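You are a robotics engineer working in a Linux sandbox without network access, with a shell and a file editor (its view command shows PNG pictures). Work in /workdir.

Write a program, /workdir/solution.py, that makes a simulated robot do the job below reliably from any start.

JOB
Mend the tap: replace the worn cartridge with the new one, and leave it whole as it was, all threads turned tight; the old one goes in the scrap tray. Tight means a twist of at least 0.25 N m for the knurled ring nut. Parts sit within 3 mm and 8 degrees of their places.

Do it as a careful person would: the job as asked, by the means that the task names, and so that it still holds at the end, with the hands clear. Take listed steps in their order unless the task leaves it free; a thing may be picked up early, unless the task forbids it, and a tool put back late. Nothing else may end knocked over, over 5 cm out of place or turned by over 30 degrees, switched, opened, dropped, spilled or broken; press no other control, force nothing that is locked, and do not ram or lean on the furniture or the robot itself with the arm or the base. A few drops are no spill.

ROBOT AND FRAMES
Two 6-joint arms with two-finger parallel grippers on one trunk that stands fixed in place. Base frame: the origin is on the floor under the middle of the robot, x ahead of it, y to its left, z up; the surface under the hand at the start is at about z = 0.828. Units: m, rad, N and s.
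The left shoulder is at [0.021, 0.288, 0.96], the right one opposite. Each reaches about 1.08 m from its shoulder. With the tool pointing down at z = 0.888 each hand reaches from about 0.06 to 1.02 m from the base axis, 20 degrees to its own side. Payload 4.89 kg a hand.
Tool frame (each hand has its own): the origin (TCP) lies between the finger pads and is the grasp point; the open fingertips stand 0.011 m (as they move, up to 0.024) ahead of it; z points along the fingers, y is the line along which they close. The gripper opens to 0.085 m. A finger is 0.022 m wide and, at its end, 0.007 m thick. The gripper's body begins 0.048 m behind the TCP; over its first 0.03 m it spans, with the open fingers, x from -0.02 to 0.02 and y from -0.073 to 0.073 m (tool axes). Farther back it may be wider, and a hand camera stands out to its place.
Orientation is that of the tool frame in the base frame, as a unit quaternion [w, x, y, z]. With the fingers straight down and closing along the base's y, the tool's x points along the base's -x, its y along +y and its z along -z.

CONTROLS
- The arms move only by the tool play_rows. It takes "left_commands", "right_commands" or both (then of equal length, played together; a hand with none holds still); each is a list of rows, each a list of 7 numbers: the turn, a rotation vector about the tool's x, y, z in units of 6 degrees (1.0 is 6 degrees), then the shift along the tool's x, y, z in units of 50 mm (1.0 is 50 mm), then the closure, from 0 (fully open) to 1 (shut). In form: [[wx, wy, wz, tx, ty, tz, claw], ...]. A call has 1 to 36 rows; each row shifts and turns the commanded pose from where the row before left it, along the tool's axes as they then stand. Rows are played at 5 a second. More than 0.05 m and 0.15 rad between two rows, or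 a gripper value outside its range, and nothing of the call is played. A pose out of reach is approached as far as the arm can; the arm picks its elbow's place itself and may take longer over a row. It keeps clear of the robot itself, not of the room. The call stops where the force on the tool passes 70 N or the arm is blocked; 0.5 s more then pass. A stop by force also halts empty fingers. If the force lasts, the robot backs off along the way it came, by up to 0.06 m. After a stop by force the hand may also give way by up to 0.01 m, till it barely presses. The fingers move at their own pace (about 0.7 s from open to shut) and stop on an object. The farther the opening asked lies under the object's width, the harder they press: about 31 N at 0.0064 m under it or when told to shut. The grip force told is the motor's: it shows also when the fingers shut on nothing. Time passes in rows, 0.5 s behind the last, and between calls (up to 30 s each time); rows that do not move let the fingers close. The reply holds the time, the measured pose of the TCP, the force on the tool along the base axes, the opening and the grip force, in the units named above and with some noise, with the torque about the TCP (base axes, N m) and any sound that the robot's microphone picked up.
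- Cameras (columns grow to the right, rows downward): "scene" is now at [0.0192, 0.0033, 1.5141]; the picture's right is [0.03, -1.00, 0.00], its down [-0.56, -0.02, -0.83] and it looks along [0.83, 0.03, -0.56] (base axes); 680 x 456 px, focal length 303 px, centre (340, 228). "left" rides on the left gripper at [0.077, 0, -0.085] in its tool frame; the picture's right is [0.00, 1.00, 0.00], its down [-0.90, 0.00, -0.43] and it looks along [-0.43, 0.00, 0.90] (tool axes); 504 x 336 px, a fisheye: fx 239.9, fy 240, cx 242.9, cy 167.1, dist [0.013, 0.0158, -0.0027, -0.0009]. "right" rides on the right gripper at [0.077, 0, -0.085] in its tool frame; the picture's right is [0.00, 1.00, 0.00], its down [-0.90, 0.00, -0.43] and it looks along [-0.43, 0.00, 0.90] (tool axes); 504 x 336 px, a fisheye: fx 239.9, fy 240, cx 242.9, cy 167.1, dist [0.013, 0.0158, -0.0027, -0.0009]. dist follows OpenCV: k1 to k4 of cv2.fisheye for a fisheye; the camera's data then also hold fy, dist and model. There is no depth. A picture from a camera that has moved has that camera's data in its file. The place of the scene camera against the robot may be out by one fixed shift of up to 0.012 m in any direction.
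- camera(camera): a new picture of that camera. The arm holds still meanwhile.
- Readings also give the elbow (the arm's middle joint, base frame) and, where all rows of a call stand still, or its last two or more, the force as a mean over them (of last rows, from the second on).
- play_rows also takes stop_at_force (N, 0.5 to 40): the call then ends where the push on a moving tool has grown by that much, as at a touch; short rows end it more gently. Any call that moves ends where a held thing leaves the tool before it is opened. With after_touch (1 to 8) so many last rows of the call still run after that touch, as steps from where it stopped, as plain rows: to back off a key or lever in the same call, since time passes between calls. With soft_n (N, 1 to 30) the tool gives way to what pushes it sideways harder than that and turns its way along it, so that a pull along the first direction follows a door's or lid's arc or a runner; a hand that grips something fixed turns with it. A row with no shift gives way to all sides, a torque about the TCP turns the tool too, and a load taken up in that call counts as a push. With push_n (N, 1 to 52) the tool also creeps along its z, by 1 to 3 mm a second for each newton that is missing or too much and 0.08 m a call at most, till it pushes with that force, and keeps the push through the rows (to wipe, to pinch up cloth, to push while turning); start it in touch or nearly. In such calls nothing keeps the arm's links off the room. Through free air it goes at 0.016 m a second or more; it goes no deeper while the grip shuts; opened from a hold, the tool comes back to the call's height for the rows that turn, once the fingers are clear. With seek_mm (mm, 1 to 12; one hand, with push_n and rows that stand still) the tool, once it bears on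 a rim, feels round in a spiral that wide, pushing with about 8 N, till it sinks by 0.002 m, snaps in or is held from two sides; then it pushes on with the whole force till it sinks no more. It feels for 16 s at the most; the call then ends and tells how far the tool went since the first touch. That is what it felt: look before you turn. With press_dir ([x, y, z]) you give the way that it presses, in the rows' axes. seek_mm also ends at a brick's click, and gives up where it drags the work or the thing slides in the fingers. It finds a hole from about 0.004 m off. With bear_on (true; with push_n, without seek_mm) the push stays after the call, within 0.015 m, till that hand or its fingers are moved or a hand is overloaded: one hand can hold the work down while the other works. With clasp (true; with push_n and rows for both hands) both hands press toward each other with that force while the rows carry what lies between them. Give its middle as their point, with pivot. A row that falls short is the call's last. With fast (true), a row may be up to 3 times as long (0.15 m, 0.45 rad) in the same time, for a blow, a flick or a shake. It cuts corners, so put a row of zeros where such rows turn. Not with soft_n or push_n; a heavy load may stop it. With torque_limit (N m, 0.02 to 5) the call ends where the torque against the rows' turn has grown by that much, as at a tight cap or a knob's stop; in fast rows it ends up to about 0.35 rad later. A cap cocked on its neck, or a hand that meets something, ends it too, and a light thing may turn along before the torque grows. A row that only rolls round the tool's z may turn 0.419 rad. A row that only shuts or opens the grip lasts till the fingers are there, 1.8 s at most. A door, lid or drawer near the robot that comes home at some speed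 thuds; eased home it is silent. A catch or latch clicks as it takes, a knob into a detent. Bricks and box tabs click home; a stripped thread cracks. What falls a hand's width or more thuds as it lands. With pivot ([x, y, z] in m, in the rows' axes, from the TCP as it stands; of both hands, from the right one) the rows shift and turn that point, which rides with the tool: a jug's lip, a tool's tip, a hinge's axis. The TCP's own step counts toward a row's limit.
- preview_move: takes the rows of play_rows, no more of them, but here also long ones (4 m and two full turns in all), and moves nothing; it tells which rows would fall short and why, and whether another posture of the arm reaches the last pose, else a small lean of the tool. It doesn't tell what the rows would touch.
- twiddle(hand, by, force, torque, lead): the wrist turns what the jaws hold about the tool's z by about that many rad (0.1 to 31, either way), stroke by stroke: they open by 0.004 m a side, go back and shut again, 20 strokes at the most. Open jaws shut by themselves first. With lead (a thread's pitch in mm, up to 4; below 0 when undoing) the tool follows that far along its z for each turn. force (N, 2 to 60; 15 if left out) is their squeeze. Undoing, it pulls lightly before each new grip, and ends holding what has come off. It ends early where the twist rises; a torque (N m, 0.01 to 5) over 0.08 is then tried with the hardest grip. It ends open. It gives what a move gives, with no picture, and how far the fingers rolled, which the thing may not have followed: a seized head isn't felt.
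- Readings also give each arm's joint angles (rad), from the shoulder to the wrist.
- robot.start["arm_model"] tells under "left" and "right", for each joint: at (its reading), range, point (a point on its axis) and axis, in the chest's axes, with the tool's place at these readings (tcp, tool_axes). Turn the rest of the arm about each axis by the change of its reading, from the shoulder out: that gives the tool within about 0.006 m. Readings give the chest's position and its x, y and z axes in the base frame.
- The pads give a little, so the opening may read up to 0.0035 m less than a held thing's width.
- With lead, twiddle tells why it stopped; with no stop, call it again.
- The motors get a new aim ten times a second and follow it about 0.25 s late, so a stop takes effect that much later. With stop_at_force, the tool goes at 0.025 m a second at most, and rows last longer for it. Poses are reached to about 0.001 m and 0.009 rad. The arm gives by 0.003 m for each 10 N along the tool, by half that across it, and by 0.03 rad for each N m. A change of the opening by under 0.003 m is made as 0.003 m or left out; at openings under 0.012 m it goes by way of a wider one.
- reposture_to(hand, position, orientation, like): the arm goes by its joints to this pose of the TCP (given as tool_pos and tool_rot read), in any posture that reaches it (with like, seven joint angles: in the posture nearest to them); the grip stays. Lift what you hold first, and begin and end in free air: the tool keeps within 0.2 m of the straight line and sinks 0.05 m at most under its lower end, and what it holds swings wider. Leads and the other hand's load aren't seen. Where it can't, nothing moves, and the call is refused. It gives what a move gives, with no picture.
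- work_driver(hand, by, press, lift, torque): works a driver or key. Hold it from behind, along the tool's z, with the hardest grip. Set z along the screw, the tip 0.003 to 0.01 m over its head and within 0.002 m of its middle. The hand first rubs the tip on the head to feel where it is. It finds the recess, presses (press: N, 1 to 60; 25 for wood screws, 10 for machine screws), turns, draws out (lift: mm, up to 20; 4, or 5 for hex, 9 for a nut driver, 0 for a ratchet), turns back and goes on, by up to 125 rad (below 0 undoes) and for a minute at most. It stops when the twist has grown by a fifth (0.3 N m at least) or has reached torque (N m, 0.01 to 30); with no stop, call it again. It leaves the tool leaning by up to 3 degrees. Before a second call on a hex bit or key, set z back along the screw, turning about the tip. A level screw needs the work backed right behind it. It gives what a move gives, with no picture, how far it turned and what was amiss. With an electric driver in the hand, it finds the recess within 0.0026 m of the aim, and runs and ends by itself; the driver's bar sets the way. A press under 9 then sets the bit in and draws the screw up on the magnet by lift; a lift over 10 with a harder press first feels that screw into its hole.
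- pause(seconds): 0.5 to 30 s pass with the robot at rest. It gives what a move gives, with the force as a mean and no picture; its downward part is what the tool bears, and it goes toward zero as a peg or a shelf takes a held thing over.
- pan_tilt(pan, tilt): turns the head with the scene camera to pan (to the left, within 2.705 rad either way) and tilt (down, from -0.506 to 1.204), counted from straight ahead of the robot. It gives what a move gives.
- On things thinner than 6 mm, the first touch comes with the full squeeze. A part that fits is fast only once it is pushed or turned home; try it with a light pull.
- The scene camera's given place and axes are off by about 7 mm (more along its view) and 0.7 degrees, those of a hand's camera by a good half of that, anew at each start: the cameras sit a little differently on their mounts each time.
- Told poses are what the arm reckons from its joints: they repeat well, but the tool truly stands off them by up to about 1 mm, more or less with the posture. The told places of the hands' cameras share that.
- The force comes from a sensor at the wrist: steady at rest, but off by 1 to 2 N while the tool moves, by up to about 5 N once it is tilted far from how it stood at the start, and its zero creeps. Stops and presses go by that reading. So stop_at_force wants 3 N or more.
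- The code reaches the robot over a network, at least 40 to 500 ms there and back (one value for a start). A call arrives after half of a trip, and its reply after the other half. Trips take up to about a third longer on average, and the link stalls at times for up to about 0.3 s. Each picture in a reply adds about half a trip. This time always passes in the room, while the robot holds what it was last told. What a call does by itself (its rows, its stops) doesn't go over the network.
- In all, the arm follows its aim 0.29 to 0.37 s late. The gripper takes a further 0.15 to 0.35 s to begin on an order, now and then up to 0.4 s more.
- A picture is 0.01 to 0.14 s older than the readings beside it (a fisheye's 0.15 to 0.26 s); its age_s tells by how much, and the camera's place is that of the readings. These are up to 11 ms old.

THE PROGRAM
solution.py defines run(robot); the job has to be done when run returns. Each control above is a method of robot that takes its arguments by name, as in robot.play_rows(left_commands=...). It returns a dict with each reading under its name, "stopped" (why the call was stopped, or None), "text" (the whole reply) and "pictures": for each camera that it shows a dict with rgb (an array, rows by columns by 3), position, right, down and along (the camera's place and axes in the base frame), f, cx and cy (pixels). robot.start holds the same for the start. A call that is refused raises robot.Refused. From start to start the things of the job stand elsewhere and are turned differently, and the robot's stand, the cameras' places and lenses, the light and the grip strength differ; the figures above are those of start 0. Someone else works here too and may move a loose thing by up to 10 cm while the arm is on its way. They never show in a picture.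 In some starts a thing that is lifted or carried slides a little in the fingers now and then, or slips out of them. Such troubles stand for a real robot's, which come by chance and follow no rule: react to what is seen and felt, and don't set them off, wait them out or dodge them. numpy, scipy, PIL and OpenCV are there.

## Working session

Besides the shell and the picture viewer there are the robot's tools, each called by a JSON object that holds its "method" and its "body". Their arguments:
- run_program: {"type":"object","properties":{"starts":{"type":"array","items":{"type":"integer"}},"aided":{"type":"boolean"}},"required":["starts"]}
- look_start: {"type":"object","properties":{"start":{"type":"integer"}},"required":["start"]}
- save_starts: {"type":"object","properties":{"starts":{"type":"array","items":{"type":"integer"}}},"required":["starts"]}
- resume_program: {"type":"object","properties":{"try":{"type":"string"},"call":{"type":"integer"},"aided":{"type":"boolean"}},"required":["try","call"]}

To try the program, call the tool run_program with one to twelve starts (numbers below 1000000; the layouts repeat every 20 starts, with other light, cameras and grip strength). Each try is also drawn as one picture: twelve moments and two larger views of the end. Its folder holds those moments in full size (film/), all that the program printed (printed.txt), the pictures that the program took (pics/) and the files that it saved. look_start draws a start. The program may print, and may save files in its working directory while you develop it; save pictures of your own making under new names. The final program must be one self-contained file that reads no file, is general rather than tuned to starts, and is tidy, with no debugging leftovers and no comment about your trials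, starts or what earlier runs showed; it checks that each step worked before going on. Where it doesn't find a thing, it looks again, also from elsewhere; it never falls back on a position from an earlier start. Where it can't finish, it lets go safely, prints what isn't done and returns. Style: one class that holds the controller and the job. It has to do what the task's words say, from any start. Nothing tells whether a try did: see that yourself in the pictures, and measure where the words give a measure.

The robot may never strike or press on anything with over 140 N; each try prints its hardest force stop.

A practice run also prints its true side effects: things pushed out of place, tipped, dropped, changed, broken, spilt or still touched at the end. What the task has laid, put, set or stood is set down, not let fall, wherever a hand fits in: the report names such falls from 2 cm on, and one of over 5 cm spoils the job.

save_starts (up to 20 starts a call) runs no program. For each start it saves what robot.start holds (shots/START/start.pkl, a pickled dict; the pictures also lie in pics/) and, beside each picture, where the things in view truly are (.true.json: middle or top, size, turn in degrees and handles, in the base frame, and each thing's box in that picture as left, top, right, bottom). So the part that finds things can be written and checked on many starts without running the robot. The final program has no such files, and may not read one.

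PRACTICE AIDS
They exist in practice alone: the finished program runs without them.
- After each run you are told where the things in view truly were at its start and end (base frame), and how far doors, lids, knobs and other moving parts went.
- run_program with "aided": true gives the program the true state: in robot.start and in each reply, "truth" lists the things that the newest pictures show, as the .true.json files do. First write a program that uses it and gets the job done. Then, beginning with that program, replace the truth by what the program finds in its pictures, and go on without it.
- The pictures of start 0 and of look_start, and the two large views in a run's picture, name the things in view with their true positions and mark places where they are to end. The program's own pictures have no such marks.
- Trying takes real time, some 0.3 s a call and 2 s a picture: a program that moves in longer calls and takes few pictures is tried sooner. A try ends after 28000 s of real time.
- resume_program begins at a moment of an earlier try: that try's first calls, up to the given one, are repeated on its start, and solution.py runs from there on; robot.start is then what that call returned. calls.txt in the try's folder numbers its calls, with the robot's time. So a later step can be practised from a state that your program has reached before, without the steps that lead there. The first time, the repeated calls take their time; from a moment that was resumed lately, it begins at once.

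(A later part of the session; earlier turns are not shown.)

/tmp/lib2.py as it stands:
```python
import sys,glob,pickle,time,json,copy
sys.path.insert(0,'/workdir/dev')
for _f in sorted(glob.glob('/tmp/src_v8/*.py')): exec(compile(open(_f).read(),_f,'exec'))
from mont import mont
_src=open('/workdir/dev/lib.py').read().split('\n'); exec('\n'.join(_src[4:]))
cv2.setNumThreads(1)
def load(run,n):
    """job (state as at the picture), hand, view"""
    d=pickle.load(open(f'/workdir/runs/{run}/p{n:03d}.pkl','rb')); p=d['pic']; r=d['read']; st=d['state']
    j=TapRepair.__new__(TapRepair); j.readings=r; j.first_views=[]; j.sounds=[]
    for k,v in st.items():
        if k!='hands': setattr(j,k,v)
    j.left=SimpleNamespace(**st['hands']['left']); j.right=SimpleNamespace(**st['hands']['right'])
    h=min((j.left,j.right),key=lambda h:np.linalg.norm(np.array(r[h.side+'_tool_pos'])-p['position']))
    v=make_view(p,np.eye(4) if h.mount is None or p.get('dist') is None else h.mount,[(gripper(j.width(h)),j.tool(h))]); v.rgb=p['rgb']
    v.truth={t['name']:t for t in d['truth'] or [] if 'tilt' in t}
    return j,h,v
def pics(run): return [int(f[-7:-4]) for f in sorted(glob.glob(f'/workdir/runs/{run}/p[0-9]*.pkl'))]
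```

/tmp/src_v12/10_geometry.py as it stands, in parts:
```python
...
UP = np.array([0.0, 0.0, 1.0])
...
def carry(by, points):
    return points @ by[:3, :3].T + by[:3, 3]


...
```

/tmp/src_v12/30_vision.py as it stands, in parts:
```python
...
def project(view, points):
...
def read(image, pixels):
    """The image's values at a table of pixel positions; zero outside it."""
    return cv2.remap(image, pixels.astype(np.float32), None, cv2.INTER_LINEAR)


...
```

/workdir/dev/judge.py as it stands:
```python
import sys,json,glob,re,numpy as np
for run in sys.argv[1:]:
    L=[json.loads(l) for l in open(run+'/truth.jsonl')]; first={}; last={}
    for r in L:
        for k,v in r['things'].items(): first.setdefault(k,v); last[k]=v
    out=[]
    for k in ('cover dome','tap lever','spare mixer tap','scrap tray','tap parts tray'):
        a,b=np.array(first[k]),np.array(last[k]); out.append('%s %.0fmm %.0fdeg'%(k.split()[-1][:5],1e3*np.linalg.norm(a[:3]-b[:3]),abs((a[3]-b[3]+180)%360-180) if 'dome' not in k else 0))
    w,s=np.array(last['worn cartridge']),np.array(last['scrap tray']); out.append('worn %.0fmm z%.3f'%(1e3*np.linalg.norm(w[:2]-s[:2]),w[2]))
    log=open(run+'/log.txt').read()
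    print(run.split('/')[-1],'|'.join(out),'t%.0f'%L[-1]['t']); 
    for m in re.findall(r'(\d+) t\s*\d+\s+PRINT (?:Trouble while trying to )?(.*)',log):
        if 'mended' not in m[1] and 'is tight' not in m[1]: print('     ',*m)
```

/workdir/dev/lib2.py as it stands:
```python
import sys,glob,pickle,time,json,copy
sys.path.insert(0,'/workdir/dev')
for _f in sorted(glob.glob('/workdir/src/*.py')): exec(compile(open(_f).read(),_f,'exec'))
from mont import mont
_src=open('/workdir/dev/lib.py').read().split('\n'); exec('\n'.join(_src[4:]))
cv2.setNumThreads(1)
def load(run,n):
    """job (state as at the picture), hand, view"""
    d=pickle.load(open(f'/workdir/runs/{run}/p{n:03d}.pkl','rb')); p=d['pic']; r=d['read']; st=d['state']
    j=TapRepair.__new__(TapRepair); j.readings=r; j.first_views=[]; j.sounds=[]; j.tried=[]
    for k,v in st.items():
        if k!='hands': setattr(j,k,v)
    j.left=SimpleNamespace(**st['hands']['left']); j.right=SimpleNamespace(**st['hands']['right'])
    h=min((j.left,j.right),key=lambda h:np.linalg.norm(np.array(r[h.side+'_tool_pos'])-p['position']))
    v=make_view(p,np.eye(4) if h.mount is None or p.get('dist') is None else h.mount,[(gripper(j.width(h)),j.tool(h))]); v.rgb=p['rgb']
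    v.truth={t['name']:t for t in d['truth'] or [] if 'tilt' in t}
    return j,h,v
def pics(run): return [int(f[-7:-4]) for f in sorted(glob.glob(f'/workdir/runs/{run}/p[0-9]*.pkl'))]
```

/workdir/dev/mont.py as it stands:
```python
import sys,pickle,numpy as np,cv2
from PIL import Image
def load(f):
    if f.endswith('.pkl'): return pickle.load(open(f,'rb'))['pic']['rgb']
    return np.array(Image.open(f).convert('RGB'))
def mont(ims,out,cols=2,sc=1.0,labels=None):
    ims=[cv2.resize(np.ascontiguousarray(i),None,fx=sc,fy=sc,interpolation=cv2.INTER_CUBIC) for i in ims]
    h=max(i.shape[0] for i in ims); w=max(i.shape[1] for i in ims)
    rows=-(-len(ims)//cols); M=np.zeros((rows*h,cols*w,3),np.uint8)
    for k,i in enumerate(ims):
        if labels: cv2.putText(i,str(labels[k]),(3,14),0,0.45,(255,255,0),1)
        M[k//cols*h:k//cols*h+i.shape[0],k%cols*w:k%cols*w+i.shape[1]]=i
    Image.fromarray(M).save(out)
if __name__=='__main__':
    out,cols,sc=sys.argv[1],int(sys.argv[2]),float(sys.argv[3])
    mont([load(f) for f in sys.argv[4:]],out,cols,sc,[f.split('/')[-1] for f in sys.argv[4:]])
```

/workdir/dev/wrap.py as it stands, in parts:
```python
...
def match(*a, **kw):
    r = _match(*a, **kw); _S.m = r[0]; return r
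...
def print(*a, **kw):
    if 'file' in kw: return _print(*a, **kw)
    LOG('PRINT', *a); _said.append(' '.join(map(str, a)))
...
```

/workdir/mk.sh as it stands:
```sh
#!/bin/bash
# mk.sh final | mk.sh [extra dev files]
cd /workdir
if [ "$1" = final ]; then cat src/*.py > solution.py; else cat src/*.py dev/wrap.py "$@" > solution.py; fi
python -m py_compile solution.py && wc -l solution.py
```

{"method": "run_program", "body": {"starts": [232,233,234,235,236,237,238,239,240,241,242,243], "aided": true}}

```text
start 232: the program ran to its end; ended at 840 s after 365 calls; force stops 0; side effects: none; picture: runs/047_start232/film.png
truly, at the start (base frame, m): spare mixer tap middle [0.613, 0.008, 0.895], turned -71.0 degrees; new cartridge middle [0.595, 0.217, 0.868], turned 36.0 degrees; cover dome middle [0.642, 0.018, 0.964], turned -71.0 degrees; tap lever middle [0.611, 0.008, 0.999], turned -71.0 degrees; scrap tray top [0.597, -0.205, 0.832], turned -122.0 degrees; tap parts tray middle [0.614, 0.29, 0.834], turned -90.0 degrees; scrap tray middle [0.597, -0.205, 0.843], turned -122.0 degrees; reading glasses middle [0.81, 0.1, 0.849], turned -78.0 degrees; measuring jug middle [0.84, 0.32, 0.9], turned 110.0 degrees; rechargeable battery middle [0.78, -0.2, 0.853], turned -80.0 degrees
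truly, at the end (base frame, m): spare mixer tap middle [0.613, 0.008, 0.895], turned -71.0 degrees; cover dome middle [0.642, 0.018, 0.964], turned -68.0 degrees; tap lever middle [0.611, 0.008, 0.999], turned -72.0 degrees; worn cartridge middle [0.598, -0.205, 0.868], turned -62.0 degrees; scrap tray top [0.597, -0.205, 0.832], turned -122.0 degrees
truly, parts that move: battery tester test button slides from 0 (shut) to 3 (open) mm: -0 at the start, -0 to -0 on the way, -0 at the end; ultraviolet box lid turns from 0 (shut) to 100 (open) degrees: -0 at the start, -0 to -0 on the way, -0 at the end; top centre bench drawer slides from 0 (shut) to 380 (open) mm: 0 at the start, 0 to 0 on the way, 0 at the end; wax warmer heat dial turns from 0 (shut) to 180 (open) degrees: 0 at the start, 0 to 0 on the way, 0 at the end; middle centre bench drawer slides from 0 (shut) to 380 (open) mm: 0 at the start, 0 to 0 on the way, 0 at the end; top right bench drawer slides from 0 (shut) to 380 (open) mm: 0 at the start, 0 to 0 on the way, 0 at the end
t 840.3 calls 365 cpu 50 troubles 1 The tap is mended.

start 233: the program ran to its end; ended at 716 s after 331 calls; force stops 0; side effects: none; picture: runs/047_start233/film.png
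truly, at the start (base frame, m): spare mixer tap middle [0.525, -0.046, 0.895], turned -88.0 degrees; new cartridge middle [0.606, 0.16, 0.868], turned -132.0 degrees; cover dome middle [0.556, -0.045, 0.964], turned -88.0 degrees; tap lever middle [0.524, -0.046, 0.999], turned -88.0 degrees; scrap tray top [0.578, -0.284, 0.832], turned -101.0 degrees; tap parts tray middle [0.56, 0.258, 0.834], turned -93.0 degrees; scrap tray middle [0.578, -0.284, 0.843], turned -101.0 degrees; measuring jug middle [0.79, 0.27, 0.9], turned 110.0 degrees; rechargeable battery middle [0.73, -0.25, 0.853], turned -80.0 degrees; reading glasses middle [0.76, 0.05, 0.849], turned -78.0 degrees; battery tester test button middle [0.746, -0.334, 0.851], slid to -0.0 (shut 0.0, open 0.003); rechargeable battery middle [0.75, -0.215, 0.853], turned -80.0 degrees
truly, at the end (base frame, m): spare mixer tap middle [0.525, -0.046, 0.895], turned -88.0 degrees; cover dome middle [0.556, -0.045, 0.964], turned -90.0 degrees; tap lever middle [0.524, -0.046, 0.999], turned -88.0 degrees; worn cartridge middle [0.577, -0.285, 0.868], turned -100.0 degrees; scrap tray top [0.578, -0.284, 0.832], turned -101.0 degrees; mixer tap leaflet middle [0.561, 0.729, 0.961], turned -87.0 degrees
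truly, parts that move: battery tester test button slides from 0 (shut) to 3 (open) mm: -0 at the start, -0 to -0 on the way, -0 at the end; ultraviolet box lid turns from 0 (shut) to 100 (open) degrees: -0 at the start, -0 to -0 on the way, -0 at the end; ultraviolet box start button slides from 0 (shut) to 3 (open) mm: -0 at the start, -0 to -0 on the way, -0 at the end; top centre bench drawer slides from 0 (shut) to 380 (open) mm: 0 at the start, 0 to 0 on the way, 0 at the end; wax warmer heat dial turns from 0 (shut) to 180 (open) degrees: 0 at the start, 0 to 0 on the way, 0 at the end; middle centre bench drawer slides from 0 (shut) to 380 (open) mm: 0 at the start, 0 to 0 on the way, 0 at the end; top right bench drawer slides from 0 (shut) to 380 (open) mm: 0 at the start, 0 to 0 on the way, 0 at the end
t 715.4 calls 331 cpu 39 troubles 0 The tap is mended.

start 234: the program ran to its end; ended at 675 s after 339 calls; force stops 0; side effects: none; picture: runs/047_start234/film.png
truly, at the start (base frame, m): spare mixer tap middle [0.612, -0.062, 0.895], turned -67.0 degrees; new cartridge middle [0.64, 0.149, 0.868], turned -55.0 degrees; cover dome middle [0.641, -0.051, 0.964], turned -67.0 degrees; tap lever middle [0.611, -0.063, 0.999], turned -67.0 degrees; scrap tray top [0.591, -0.298, 0.832], turned -72.0 degrees; scrap tray middle [0.591, -0.298, 0.843], turned -72.0 degrees
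truly, at the end (base frame, m): spare mixer tap middle [0.613, -0.062, 0.895], turned -67.0 degrees; cover dome middle [0.641, -0.051, 0.964], turned -68.0 degrees; tap lever middle [0.611, -0.063, 0.999], turned -68.0 degrees; worn cartridge middle [0.591, -0.297, 0.868], turned -72.0 degrees; scrap tray top [0.591, -0.298, 0.832], turned -72.0 degrees; mixer tap leaflet middle [0.604, 0.65, 0.961], turned -89.0 degrees
truly, parts that move: battery tester test button slides from 0 (shut) to 3 (open) mm: -0 at the start, -0 to -0 on the way, -0 at the end; ultraviolet box lid turns from 0 (shut) to 100 (open) degrees: -0 at the start, -0 to -0 on the way, -0 at the end; ultraviolet box start button slides from 0 (shut) to 3 (open) mm: -0 at the start, -0 to -0 on the way, -0 at the end; top right bench drawer slides from 0 (shut) to 380 (open) mm: 0 at the start, 0 to 0 on the way, 0 at the end; scent diffuser mist button slides from 0 (shut) to 3 (open) mm: -0 at the start, -0 to -0 on the way, -0 at the end; top centre bench drawer slides from 0 (shut) to 380 (open) mm: 0 at the start, 0 to 0 on the way, 0 at the end; wax warmer heat dial turns from 0 (shut) to 180 (open) degrees: 0 at the start, 0 to 0 on the way, 0 at the end; middle centre bench drawer slides from 0 (shut) to 380 (open) mm: 0 at the start, 0 to 0 on the way, 0 at the end
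t 674.9 calls 339 cpu 42 troubles 0 The tap is mended.

start 235: the program ran to its end; ended at 680 s after 337 calls; force stops 0; side effects: none; picture: runs/047_start235/film.png
truly, at the start (base frame, m): spare mixer tap middle [0.543, 0.042, 0.895], turned -113.0 degrees; new cartridge middle [0.575, 0.265, 0.868], turned -19.0 degrees; cover dome middle [0.572, 0.03, 0.964], turned -113.0 degrees; tap lever middle [0.542, 0.042, 0.999], turned -113.0 degrees; scrap tray top [0.547, -0.194, 0.832], turned -104.0 degrees; tap parts tray middle [0.58, 0.337, 0.834], turned -91.0 degrees; measuring jug middle [0.79, 0.37, 0.9], turned 110.0 degrees
truly, at the end (base frame, m): spare mixer tap middle [0.543, 0.042, 0.895], turned -113.0 degrees; cover dome middle [0.571, 0.03, 0.964], turned -113.0 degrees; tap lever middle [0.541, 0.042, 0.999], turned -112.0 degrees; worn cartridge middle [0.548, -0.194, 0.868], turned -104.0 degrees; scrap tray top [0.547, -0.194, 0.832], turned -104.0 degrees; mixer tap leaflet middle [0.554, 0.782, 0.961], turned -92.0 degrees
truly, parts that move: battery tester test button slides from 0 (shut) to 3 (open) mm: -0 at the start, -0 to -0 on the way, -0 at the end; ultraviolet box lid turns from 0 (shut) to 100 (open) degrees: -0 at the start, -0 to -0 on the way, -0 at the end; ultraviolet box start button slides from 0 (shut) to 3 (open) mm: -0 at the start, -0 to -0 on the way, -0 at the end; top right bench drawer slides from 0 (shut) to 380 (open) mm: 0 at the start, 0 to 0 on the way, 0 at the end; top centre bench drawer slides from 0 (shut) to 380 (open) mm: 0 at the start, 0 to 0 on the way, 0 at the end; wax warmer heat dial turns from 0 (shut) to 180 (open) degrees: 0 at the start, 0 to 0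 on the way, 0 at the end; middle centre bench drawer slides from 0 (shut) to 380 (open) mm: 0 at the start, 0 to 0 on the way, 0 at the end; scent diffuser mist button slides from 0 (shut) to 3 (open) mm: -0 at the start, -0 to -0 on the way, -0 at the end
t 679.9 calls 337 cpu 42 troubles 0 The tap is mended.

start 236: the program ran to its end; ended at 663 s after 333 calls; force stops 0; side effects: none; picture: runs/047_start236/film.png
truly, at the start (base frame, m): spare mixer tap middle [0.559, 0.025, 0.895], turned -88.0 degrees; new cartridge middle [0.498, 0.203, 0.868], turned -92.0 degrees; cover dome middle [0.59, 0.026, 0.964], turned -88.0 degrees; tap lever middle [0.557, 0.025, 0.999], turned -88.0 degrees; scrap tray top [0.548, -0.219, 0.832], turned -86.0 degrees; scrap tray middle [0.548, -0.219, 0.843], turned -86.0 degrees; rechargeable battery middle [0.73, -0.2, 0.853], turned -80.0 degrees; rechargeable battery middle [0.75, -0.165, 0.853], turned -80.0 degrees; battery tester test button middle [0.746, -0.284, 0.851], slid to -0.0 (shut 0.0, open 0.003); silver ring middle [0.73, -0.04, 0.832], turned -90.0 degrees; tap parts tray middle [0.553, 0.281, 0.834], turned -92.0 degrees; battery tester middle [0.78, -0.28, 0.848], turned -84.0 degrees; rinsing cup middle [0.85, -0.12, 0.874], turned -90.0 degrees
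truly, at the end (base frame, m): spare mixer tap middle [0.559, 0.025, 0.895], turned -88.0 degrees; cover dome middle [0.59, 0.026, 0.964], turned -88.0 degrees; tap lever middle [0.558, 0.025, 0.999], turned -88.0 degrees; worn cartridge middle [0.547, -0.22, 0.868], turned -85.0 degrees; scrap tray top [0.548, -0.219, 0.832], turned -86.0 degrees; mixer tap leaflet middle [0.56, 0.718, 0.961], turned -95.0 degrees
truly, parts that move: battery tester test button slides from 0 (shut) to 3 (open) mm: -0 at the start, -0 to -0 on the way, -0 at the end; ultraviolet box lid turns from 0 (shut) to 100 (open) degrees: -0 at the start, -0 to -0 on the way, -0 at the end; top right bench drawer slides from 0 (shut) to 380 (open) mm: 0 at the start, 0 to 0 on the way, 0 at the end; ultraviolet box start button slides from 0 (shut) to 3 (open) mm: -0 at the start, -0 to -0 on the way, -0 at the end; top centre bench drawer slides from 0 (shut) to 380 (open) mm: 0 at the start, 0 to 0 on the way, 0 at the end; wax warmer heat dial turns from 0 (shut) to 180 (open) degrees: 0 at the start, 0 to 0 on the way, 0 at the end; middle centre bench drawer slides from 0 (shut) to 380 (open) mm: 0 at the start, 0 to 0 on the way, 0 at the end
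t 663.3 calls 333 cpu 40 troubles 0 The tap is mended.

start 237: the program ran to its end; ended at 750 s after 365 calls; force stops 0; side effects: none; picture: runs/047_start237/film.png
truly, at the start (base frame, m): spare mixer tap middle [0.612, -0.028, 0.895], turned -46.0 degrees; new cartridge middle [0.612, 0.165, 0.868], turned 142.0 degrees; cover dome middle [0.634, -0.007, 0.964], turned -46.0 degrees; tap lever middle [0.611, -0.03, 0.999], turned -46.0 degrees; scrap tray top [0.592, -0.284, 0.832], turned -90.0 degrees; scrap tray middle [0.592, -0.284, 0.843], turned -90.0 degrees; tap parts tray middle [0.598, 0.247, 0.834], turned -92.0 degrees
truly, at the end (base frame, m): spare mixer tap middle [0.612, -0.028, 0.895], turned -46.0 degrees; cover dome middle [0.634, -0.007, 0.964], turned -46.0 degrees; tap lever middle [0.61, -0.029, 0.999], turned -46.0 degrees; worn cartridge middle [0.591, -0.288, 0.868], turned -85.0 degrees; scrap tray top [0.592, -0.284, 0.832], turned -90.0 degrees
truly, parts that move: battery tester test button slides from 0 (shut) to 3 (open) mm: -0 at the start, -0 to -0 on the way, -0 at the end; ultraviolet box lid turns from 0 (shut) to 100 (open) degrees: -0 at the start, -0 to -0 on the way, -0 at the end; top right bench drawer slides from 0 (shut) to 380 (open) mm: 0 at the start, 0 to 0 on the way, 0 at the end; ultraviolet box start button slides from 0 (shut) to 3 (open) mm: -0 at the start, -0 to -0 on the way, -0 at the end; top centre bench drawer slides from 0 (shut) to 380 (open) mm: 0 at the start, 0 to 0 on the way, 0 at the end; wax warmer heat dial turns from 0 (shut) to 180 (open) degrees: 0 at the start, 0 to 0 on the way, 0 at the end; middle centre bench drawer slides from 0 (shut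) to 380 (open) mm: 0 at the start, 0 to 0 on the way, 0 at the end; ultrasonic cleaner start button slides from 0 (shut) to 3 (open) mm: -0 at the start, -0 to -0 on the way, -0 at the end
t 750.2 calls 365 cpu 44 troubles 1 The tap is mended.

start 238: the program ran to its end; ended at 664 s after 332 calls; force stops 0; side effects: none; picture: runs/047_start238/film.png
truly, at the start (base frame, m): spare mixer tap middle [0.732, 0.045, 0.895], turned -103.0 degrees; new cartridge middle [0.647, 0.239, 0.868], turned -127.0 degrees; cover dome middle [0.762, 0.038, 0.964], turned -103.0 degrees; tap lever middle [0.73, 0.045, 0.999], turned -103.0 degrees; scrap tray top [0.775, -0.183, 0.832], turned -79.0 degrees; scrap tray middle [0.775, -0.183, 0.843], turned -79.0 degrees
truly, at the end (base frame, m): spare mixer tap middle [0.732, 0.045, 0.895], turned -103.0 degrees; cover dome middle [0.762, 0.038, 0.964], turned -103.0 degrees; tap lever middle [0.73, 0.045, 0.999], turned -103.0 degrees; worn cartridge middle [0.776, -0.183, 0.868], turned -109.0 degrees; scrap tray top [0.775, -0.183, 0.832], turned -79.0 degrees
truly, parts that move: battery tester test button slides from 0 (shut) to 3 (open) mm: -0 at the start, -0 to -0 on the way, -0 at the end; scent diffuser mist button slides from 0 (shut) to 3 (open) mm: -0 at the start, -0 to -0 on the way, -0 at the end; ultraviolet box lid turns from 0 (shut) to 100 (open) degrees: -0 at the start, -0 to -0 on the way, -0 at the end; electric toothbrush power button slides from 0 (shut) to 3 (open) mm: -0 at the start, -0 to -0 on the way, -0 at the end; top centre bench drawer slides from 0 (shut) to 380 (open) mm: 0 at the start, 0 to 0 on the way, 0 at the end; wax warmer heat dial turns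 from 0 (shut) to 180 (open) degrees: 0 at the start, 0 to 0 on the way, 0 at the end; ultrasonic cleaner start button slides from 0 (shut) to 3 (open) mm: -0 at the start, -0 to -0 on the way, -0 at the end; middle centre bench drawer slides from 0 (shut) to 380 (open) mm: 0 at the start, 0 to 0 on the way, 0 at the end
t 663.5 calls 332 cpu 41 troubles 0 The tap is mended.

start 239: the program ran to its end; ended at 684 s after 338 calls; force stops 0; side effects: none; picture: runs/047_start239/film.png
truly, at the start (base frame, m): spare mixer tap middle [0.653, 0.095, 0.895], turned -80.0 degrees; new cartridge middle [0.756, 0.247, 0.868], turned -6.0 degrees; cover dome middle [0.683, 0.101, 0.964], turned -80.0 degrees; tap lever middle [0.651, 0.095, 0.999], turned -80.0 degrees; scrap tray top [0.652, -0.159, 0.832], turned -63.0 degrees; tap parts tray middle [0.682, 0.349, 0.834], turned -93.0 degrees; scrap tray middle [0.652, -0.159, 0.843], turned -63.0 degrees
truly, at the end (base frame, m): spare mixer tap middle [0.653, 0.095, 0.895], turned -80.0 degrees; cover dome middle [0.683, 0.101, 0.964], turned -79.0 degrees; tap lever middle [0.651, 0.095, 0.999], turned -79.0 degrees; worn cartridge middle [0.653, -0.16, 0.868], turned -94.0 degrees; scrap tray top [0.652, -0.159, 0.832], turned -63.0 degrees
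truly, parts that move: battery tester test button slides from 0 (shut) to 3 (open) mm: -0 at the start, -0 to -0 on the way, -0 at the end; ultraviolet box lid turns from 0 (shut) to 100 (open) degrees: -0 at the start, -0 to -0 on the way, -0 at the end; top right bench drawer slides from 0 (shut) to 380 (open) mm: 0 at the start, 0 to 0 on the way, 0 at the end; wax warmer heat dial turns from 0 (shut) to 180 (open) degrees: 0 at the start, 0 to 0 on the way, 0 at the end; top centre bench drawer slides from 0 (shut) to 380 (open) mm: 0 at the start, 0 to 0 on the way, 0 at the end; ultrasonic cleaner start button slides from 0 (shut) to 3 (open) mm: -0 at the start, -0 to -0 on the way, -0 at the end; middle centre bench drawer slides from 0 (shut) to 380 (open) mm: 0 at the start, 0 to 0 on the way, 0 at the end
t 683.7 calls 338 cpu 41 troubles 0 The tap is mended.

start 240: the program ran to its end; ended at 668 s after 335 calls; force stops 0; side effects: none; picture: runs/047_start240/film.png
truly, at the start (base frame, m): spare mixer tap middle [0.641, -0.061, 0.895], turned -92.0 degrees; new cartridge middle [0.626, 0.15, 0.868], turned 168.0 degrees; cover dome middle [0.672, -0.062, 0.964], turned -92.0 degrees; tap lever middle [0.639, -0.061, 0.999], turned -92.0 degrees; scrap tray top [0.573, -0.257, 0.832], turned -104.0 degrees; tap parts tray middle [0.621, 0.234, 0.834], turned -82.0 degrees
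truly, at the end (base frame, m): spare mixer tap middle [0.641, -0.061, 0.895], turned -92.0 degrees; cover dome middle [0.672, -0.062, 0.964], turned -93.0 degrees; tap lever middle [0.639, -0.061, 0.999], turned -93.0 degrees; worn cartridge middle [0.574, -0.258, 0.868], turned -105.0 degrees; scrap tray top [0.573, -0.257, 0.832], turned -104.0 degrees
truly, parts that move: scent diffuser lid turns from 0 (shut) to 110 (open) degrees: -0 at the start, -0 to -0 on the way, -0 at the end; battery tester test button slides from 0 (shut) to 3 (open) mm: -0 at the start, -0 to -0 on the way, -0 at the end; scent diffuser mist button slides from 0 (shut) to 3 (open) mm: -0 at the start, -0 to -0 on the way, -0 at the end; ultraviolet box lid turns from 0 (shut) to 100 (open) degrees: -0 at the start, -0 to -0 on the way, -0 at the end; top right bench drawer slides from 0 (shut) to 380 (open) mm: 0 at the start, 0 to 0 on the way, 0 at the end; top centre bench drawer slides from 0 (shut) to 380 (open) mm: 0 at the start, 0 to 0 on the way, 0 at the end; wax warmer heat dial turns from 0 (shut) to 180 (open) degrees: 0 at the start, 0 to 0 on the way, 0 at the end; middle centre bench drawer slides from 0 (shut) to 380 (open) mm: 0 at the start, 0 to 0 on the way, 0 at the end
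t 667.9 calls 335 cpu 43 troubles 0 The tap is mended.

start 241: the program ran to its end; ended at 810 s after 365 calls; force stops 0; side effects: none; picture: runs/047_start241/film.png
truly, at the start (base frame, m): spare mixer tap middle [0.739, 0.056, 0.895], turned -65.0 degrees; new cartridge middle [0.748, 0.244, 0.868], turned -97.0 degrees; cover dome middle [0.766, 0.069, 0.964], turned -65.0 degrees; tap lever middle [0.737, 0.055, 0.999], turned -65.0 degrees; scrap tray top [0.757, -0.202, 0.832], turned -68.0 degrees
truly, at the end (base frame, m): spare mixer tap middle [0.739, 0.056, 0.895], turned -65.0 degrees; cover dome middle [0.766, 0.069, 0.964], turned -65.0 degrees; tap lever middle [0.737, 0.055, 0.999], turned -64.0 degrees; worn cartridge middle [0.759, -0.201, 0.868], turned -68.0 degrees; scrap tray top [0.757, -0.202, 0.832], turned -68.0 degrees
truly, parts that move: battery tester test button slides from 0 (shut) to 3 (open) mm: -0 at the start, -0 to -0 on the way, -0 at the end; scent diffuser mist button slides from 0 (shut) to 3 (open) mm: -0 at the start, -0 to -0 on the way, -0 at the end; ultraviolet box lid turns from 0 (shut) to 100 (open) degrees: -0 at the start, -0 to -0 on the way, -0 at the end; electric toothbrush power button slides from 0 (shut) to 3 (open) mm: -0 at the start, -0 to -0 on the way, -0 at the end; ultraviolet box start button slides from 0 (shut) to 3 (open) mm: -0 at the start, -0 to -0 on the way, -0 at the end; top centre bench drawer slides from 0 (shut) to 380 (open) mm: 0 at the start, 0 to 0 on the way, 0 at the end; ultrasonic cleaner start button slides from 0 (shut) to 3 (open) mm: -0 at the start, -0 to -0 on the way, -0 at the end; wax warmer heat dial turns from 0 (shut)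 to 180 (open) degrees: 0 at the start, 0 to 0 on the way, 0 at the end
t 810.3 calls 365 cpu 50 troubles 1 The tap is mended.

start 242: the program ran to its end; ended at 690 s after 336 calls; force stops 0; side effects: none; picture: runs/047_start242/film.png
truly, at the start (base frame, m): spare mixer tap middle [0.663, 0.047, 0.895], turned -113.0 degrees; new cartridge middle [0.692, 0.23, 0.868], turned -135.0 degrees; cover dome middle [0.692, 0.035, 0.964], turned -113.0 degrees; tap lever middle [0.662, 0.048, 0.999], turned -113.0 degrees; scrap tray top [0.666, -0.15, 0.832], turned -85.0 degrees; scrap tray middle [0.666, -0.15, 0.843], turned -85.0 degrees; rechargeable battery middle [0.83, -0.15, 0.853], turned -80.0 degrees
truly, at the end (base frame, m): spare mixer tap middle [0.664, 0.047, 0.895], turned -113.0 degrees; cover dome middle [0.692, 0.035, 0.964], turned -113.0 degrees; tap lever middle [0.662, 0.048, 0.999], turned -113.0 degrees; worn cartridge middle [0.667, -0.148, 0.868], turned -116.0 degrees; scrap tray top [0.666, -0.15, 0.832], turned -85.0 degrees
truly, parts that move: battery tester test button slides from 0 (shut) to 3 (open) mm: -0 at the start, -0 to -0 on the way, -0 at the end; scent diffuser mist button slides from 0 (shut) to 3 (open) mm: -0 at the start, -0 to -0 on the way, -0 at the end; ultraviolet box lid turns from 0 (shut) to 100 (open) degrees: -0 at the start, -0 to -0 on the way, -0 at the end; top centre bench drawer slides from 0 (shut) to 380 (open) mm: 0 at the start, 0 to 0 on the way, 0 at the end; wax warmer heat dial turns from 0 (shut) to 180 (open) degrees: 0 at the start, 0 to 0 on the way, 0 at the end; middle centre bench drawer slides from 0 (shut) to 380 (open) mm: 0 at the start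, 0 to 0 on the way, 0 at the end; top right bench drawer slides from 0 (shut) to 380 (open) mm: 0 at the start, 0 to 0 on the way, 0 at the end; ultrasonic cleaner start button slides from 0 (shut) to 3 (open) mm: -0 at the start, -0 to -0 on the way, -0 at the end
t 689.7 calls 336 cpu 41 troubles 0 The tap is mended.

start 243: the program ran to its end; ended at 702 s after 326 calls; force stops 0; side effects: none; picture: runs/047_start243/film.png
truly, at the start (base frame, m): spare mixer tap middle [0.596, 0.132, 0.895], turned -112.0 degrees; new cartridge middle [0.612, 0.32, 0.868], turned -76.0 degrees; cover dome middle [0.625, 0.12, 0.964], turned -112.0 degrees; tap lever middle [0.595, 0.133, 0.999], turned -112.0 degrees; scrap tray top [0.656, -0.117, 0.832], turned -86.0 degrees; tap parts tray middle [0.614, 0.39, 0.834], turned -90.0 degrees; measuring jug middle [0.84, 0.42, 0.9], turned 110.0 degrees; wax disc middle [0.8, 0.61, 0.836], turned -80.0 degrees
truly, at the end (base frame, m): spare mixer tap middle [0.597, 0.132, 0.895], turned -112.0 degrees; cover dome middle [0.625, 0.12, 0.964], turned -112.0 degrees; tap lever middle [0.595, 0.133, 0.999], turned -113.0 degrees; worn cartridge middle [0.656, -0.116, 0.868], turned -116.0 degrees; scrap tray top [0.656, -0.117, 0.832], turned -86.0 degrees
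truly, parts that move: battery tester test button slides from 0 (shut) to 3 (open) mm: -0 at the start, -0 to -0 on the way, -0 at the end; ultraviolet box lid turns from 0 (shut) to 100 (open) degrees: -0 at the start, -0 to -0 on the way, -0 at the end; top centre bench drawer slides from 0 (shut) to 380 (open) mm: 0 at the start, 0 to 0 on the way, 0 at the end; wax warmer heat dial turns from 0 (shut) to 180 (open) degrees: 0 at the start, 0 to 0 on the way, 0 at the end; middle centre bench drawer slides from 0 (shut) to 380 (open) mm: 0 at the start, 0 to 0 on the way, 0 at the end; top right bench drawer slides from 0 (shut) to 380 (open) mm: 0 at the start, 0 to 0 on the way, 0 at the end
t 701.5 calls 326 cpu 41 troubles 0 The tap is mended.
```

```bash
cd /workdir && python dev/judge.py runs/047_* && grep -h "is tight" runs/047_*/log.txt | awk '{print $(NF-2)}' | tr '\n' ' '; echo; grep -h "= twist" runs/047_start240/log.txt | cut -c1-80 | tail -22
```

```text
047_start232 dome 0mm 0deg|lever 0mm 1deg|tap 0mm 0deg|tray 0mm 0deg|tray 0mm 0deg|worn 1mm z0.868 t840
      222 screw the ring nut tight: the fingers did not shut on the nut
047_start233 dome 0mm 0deg|lever 0mm 0deg|tap 0mm 0deg|tray 0mm 0deg|tray 0mm 0deg|worn 1mm z0.868 t715
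047_start234 dome 0mm 0deg|lever 0mm 1deg|tap 1mm 0deg|tray 0mm 0deg|tray 0mm 0deg|worn 1mm z0.868 t675
047_start235 dome 1mm 0deg|lever 1mm 1deg|tap 0mm 0deg|tray 0mm 0deg|tray 0mm 0deg|worn 1mm z0.868 t680
047_start236 dome 0mm 0deg|lever 1mm 0deg|tap 0mm 0deg|tray 0mm 0deg|tray 0mm 0deg|worn 1mm z0.868 t663
047_start237 dome 0mm 0deg|lever 1mm 0deg|tap 0mm 0deg|tray 0mm 0deg|tray 0mm 0deg|worn 4mm z0.868 t750
      171 put the worn cartridge in the scrap tray: the worn cartridge slipped out of the fingers
047_start238 dome 0mm 0deg|lever 0mm 0deg|tap 0mm 0deg|tray 0mm 0deg|tray 0mm 0deg|worn 1mm z0.868 t664
047_start239 dome 0mm 0deg|lever 0mm 1deg|tap 0mm 0deg|tray 0mm 0deg|tray 0mm 0deg|worn 1mm z0.868 t684
047_start240 dome 0mm 0deg|lever 0mm 1deg|tap 0mm 0deg|tray 0mm 0deg|tray 0mm 0deg|worn 1mm z0.868 t668
047_start241 dome 0mm 0deg|lever 0mm 1deg|tap 0mm 0deg|tray 0mm 0deg|tray 0mm 0deg|worn 2mm z0.868 t810
      224 screw the ring nut tight: the nut slipped out of the fingers
047_start242 dome 0mm 0deg|lever 0mm 0deg|tap 1mm 0deg|tray 0mm 0deg|tray 0mm 0deg|worn 2mm z0.868 t690
047_start243 dome 0mm 0deg|lever 0mm 1deg|tap 1mm 0deg|tray 0mm 0deg|tray 0mm 0deg|worn 1mm z0.868 t702
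0.51 0.46 0.43 0.50 0.42 0.50 0.45 0.47 0.44 0.48 0.49 0.46 
256 t530   = twist left 0.01 nut yaw 9.0 cpu0
260 t540   = twist left 0.12 nut yaw 7.0 cpu0
261 t541   = twist left 0.28 nut yaw 5.0 cpu0
262 t542   = twist left 0.37 nut yaw 4.0 cpu0
263 t543   = twist left 0.43 nut yaw 2.0 cpu0
264 t544   = twist left 0.55 nut yaw 0.0 cpu0
```

```bash
cd /workdir && python - <<'E'
import json,glob,collections
c=collections.Counter()
for f in glob.glob('runs/04[467]_*/truth.jsonl'):
    for l in open(f):
        r=json.loads(l)
        if r['heard']: c[str(r['heard'])]+=1
print(c)
for run in ('046_start230','046_start222'):
    prev=None
    for l in open(f'runs/{run}/truth.jsonl'):
        r=json.loads(l); d=r['things'].get('cover dome')
        if d and (prev is None or abs(d[3]-prev)>=1): print(run,r['n'],d); prev=d[3]
E
```

```text
Counter({'pop': 72, 'snap': 71, 'thud': 1})
046_start230 0 [0.607, -0.028, 0.964, -65.0, 0]
046_start230 93 [0.608, 0.094, 1.044, -55.0, 0]
046_start230 94 [0.608, 0.094, 0.937, -56.0, 0]
046_start230 95 [0.609, 0.204, 0.936, -55.0, 0]
046_start230 293 [0.607, -0.028, 1.044, -61.0, 0]
046_start230 297 [0.607, -0.028, 0.965, -58.0, 0]
046_start222 0 [0.692, 0.035, 0.964, -113.0, 0]
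046_start222 95 [0.655, 0.149, 1.043, -120.0, 0]
046_start222 281 [0.611, 0.282, 0.907, -115.0, 0]
046_start222 284 [0.691, 0.036, 1.043, -108.0, 0]
046_start222 288 [0.692, 0.035, 0.965, -107.0, 0]
```

```bash
cd /workdir && export OMP_NUM_THREADS=1 OPENBLAS_NUM_THREADS=1 && cat > dev/t12.py <<'E'
exec(open('/workdir/dev/lib2.py').read())
import re
ims=[]
for run in ('046_start230','046_start222','047_start240','047_start233'):
    for l in open(f'runs/{run}/log.txt'):
        m=re.match(r'\s*(\d+) t.*= measure dome True',l)
        if m:
            j,h,v=load(run,int(m[1])); c=project(v,carry(j.places['dome'],.015*UP)).astype(int)
            ims.append(cv2.resize(v.rgb[max(c[1]-50,0):c[1]+50,c[0]-50:c[0]+50],None,fx=3.2,fy=3.2,interpolation=cv2.INTER_CUBIC))
mont(ims[:8],'view/a.png',4)
E
python dev/t12.py
```

```text
(no output)
```

View /workdir/view/a.png

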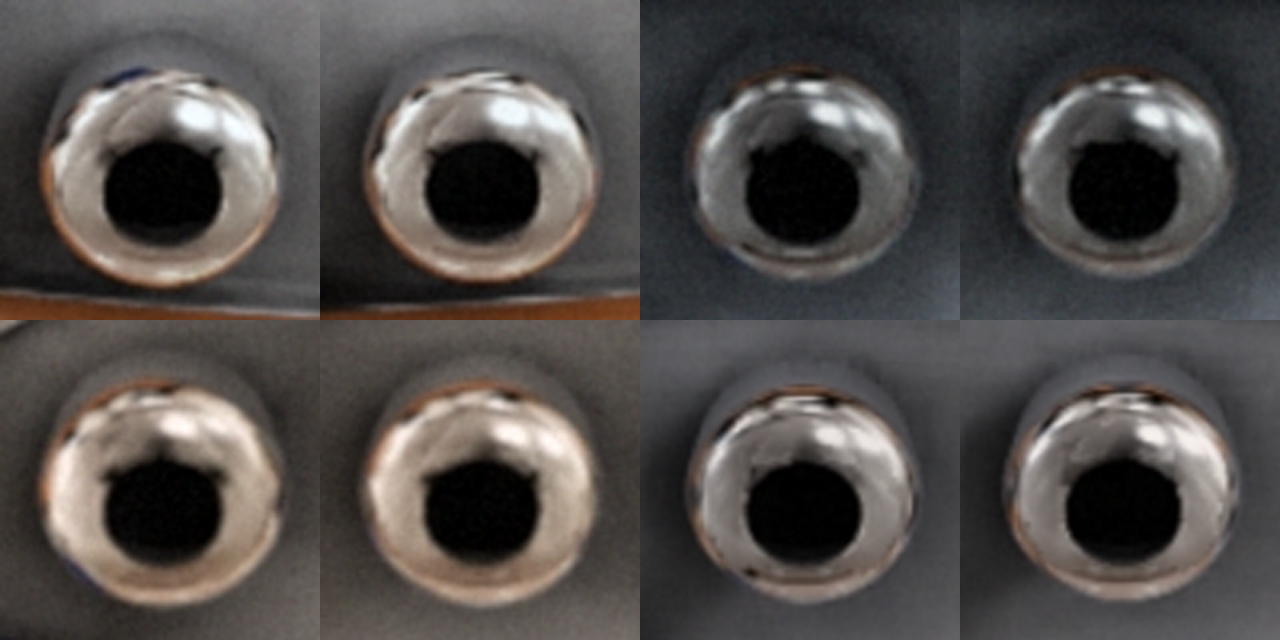

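```bash
cd /workdir && ./mk.sh final && cp solution.py /tmp/final_v12.py && awk 'length>120' solution.py | wc -l; grep -n "open(\|pickle\|truth\|print(\|TODO\|start [0-9]" solution.py; grep -c "^class " solution.py; python -m pyflakes solution.py 2>&1 | head; python - <<'E'
import ast,re
src=open('/workdir/solution.py').read(); t=ast.parse(src)
names=[n.name for n in ast.walk(t) if isinstance(n,ast.FunctionDef)]+[x.id for n in t.body if isinstance(n,ast.Assign) for tg in n.targets for x in ast.walk(tg) if isinstance(x,ast.Name)]
print([n for n in set(names) if len(re.findall(r'\b'+n+r'\b',src))<2])
E
grep -n "#" solution.py | grep -v -- "-----" | cut -c1-150
```

```text
1498 solution.py
0
643:        print("Not done: " + "; ".join(text for text, _ in steps) if steps else "The tap is mended.")
657:                print(f"Trouble while trying to {text}: {trouble}")
673:            print(f"Trouble while trying to clear the {hand.side} hand: {trouble}")
1494:        print(f"The ring nut is tight at {np.mean(twists[-3:]):.2f} N m.")
1
python3.13: No module named pyflakes
['__init__']
198:# Each shape stands on z = 0 with its axis along z. The spout, the lever's handle and the lug point along -x.
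220:# Hue (degrees), its tolerance and the least saturation of each paint.
238:    if name == "lever":                 # either end may be propped up on something
240:    if name == "lever" and on_axis:     # it may hang on the tap by its hub
513:        results.append((np.minimum(scores, scores[-2] + 0.1).mean(), group.pose))   # one view alone counts for little
560:TRAVEL = BENCH + 0.224      # a TCP height at which the hand and its load pass over the tap
564:SPARE = 0.016               # how much wider than a part the fingers open round it
565:STANDOFF = 0.08             # how far the hands keep back before and after one passes a part to the other
567:PASSING = {"parts tray": 0.09, "scrap tray": 0.047}     # how high over a tray's floor a load clears its rim and parts
571:# Ways to pinch a part that lies: a point, the opening there, and the closing direction unless it is round there.
577:# seat: the height of the part's foot over the tap's. rests: the most that it stays over its seat when put on right.
578:# width, grip: the opening that holds it upright, and the TCP's height over its foot then.
579:# keyed: the turns against it at which it can be gripped, where its yaw matters.
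593:TIGHT = 0.42                # N m, with a margin over what the job asks for
595:# How far a fit may move a pose: shifts along and turns about x, y and z.
600:SEEN, CLEAR = 0.3, 0.5      # the least match that counts as seeing a thing, and one that leaves no doubt
620:        self.places = {}                                            # poses of the things that stand by themselves
621:        self.stack = ["worn cartridge", "nut", "dome", "lever"]     # what is fitted to the tap
622:        self.strayed = set()                                        # parts that have to be looked for
623:        self.engaged = THREAD_TURNS * TURN                          # how far the nut is turned onto its thread
624:        self.tried = []                                             # tool poses at which lying parts were gripped
778:            if np.linalg.norm(ahead[:3, 3] - aim[:3, 3]) < 0.12 * MM:   # the arm ignores shorter shifts
974:        least = SEEN if any(piece.paint for piece in SHAPES[name]) else 1.3 * SEEN    # edges alone mislead more
982:        self.setbacks += 2 * (where is None)    # a whole search in vain counts threefold
1319:            if tool[2, 2] > -0.95:      # from a leaning hand the tray is badly seen
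1374:        if self.engaged <= 0:   # a nut that has caught on the thread's start comes free once it is turned in a little
```

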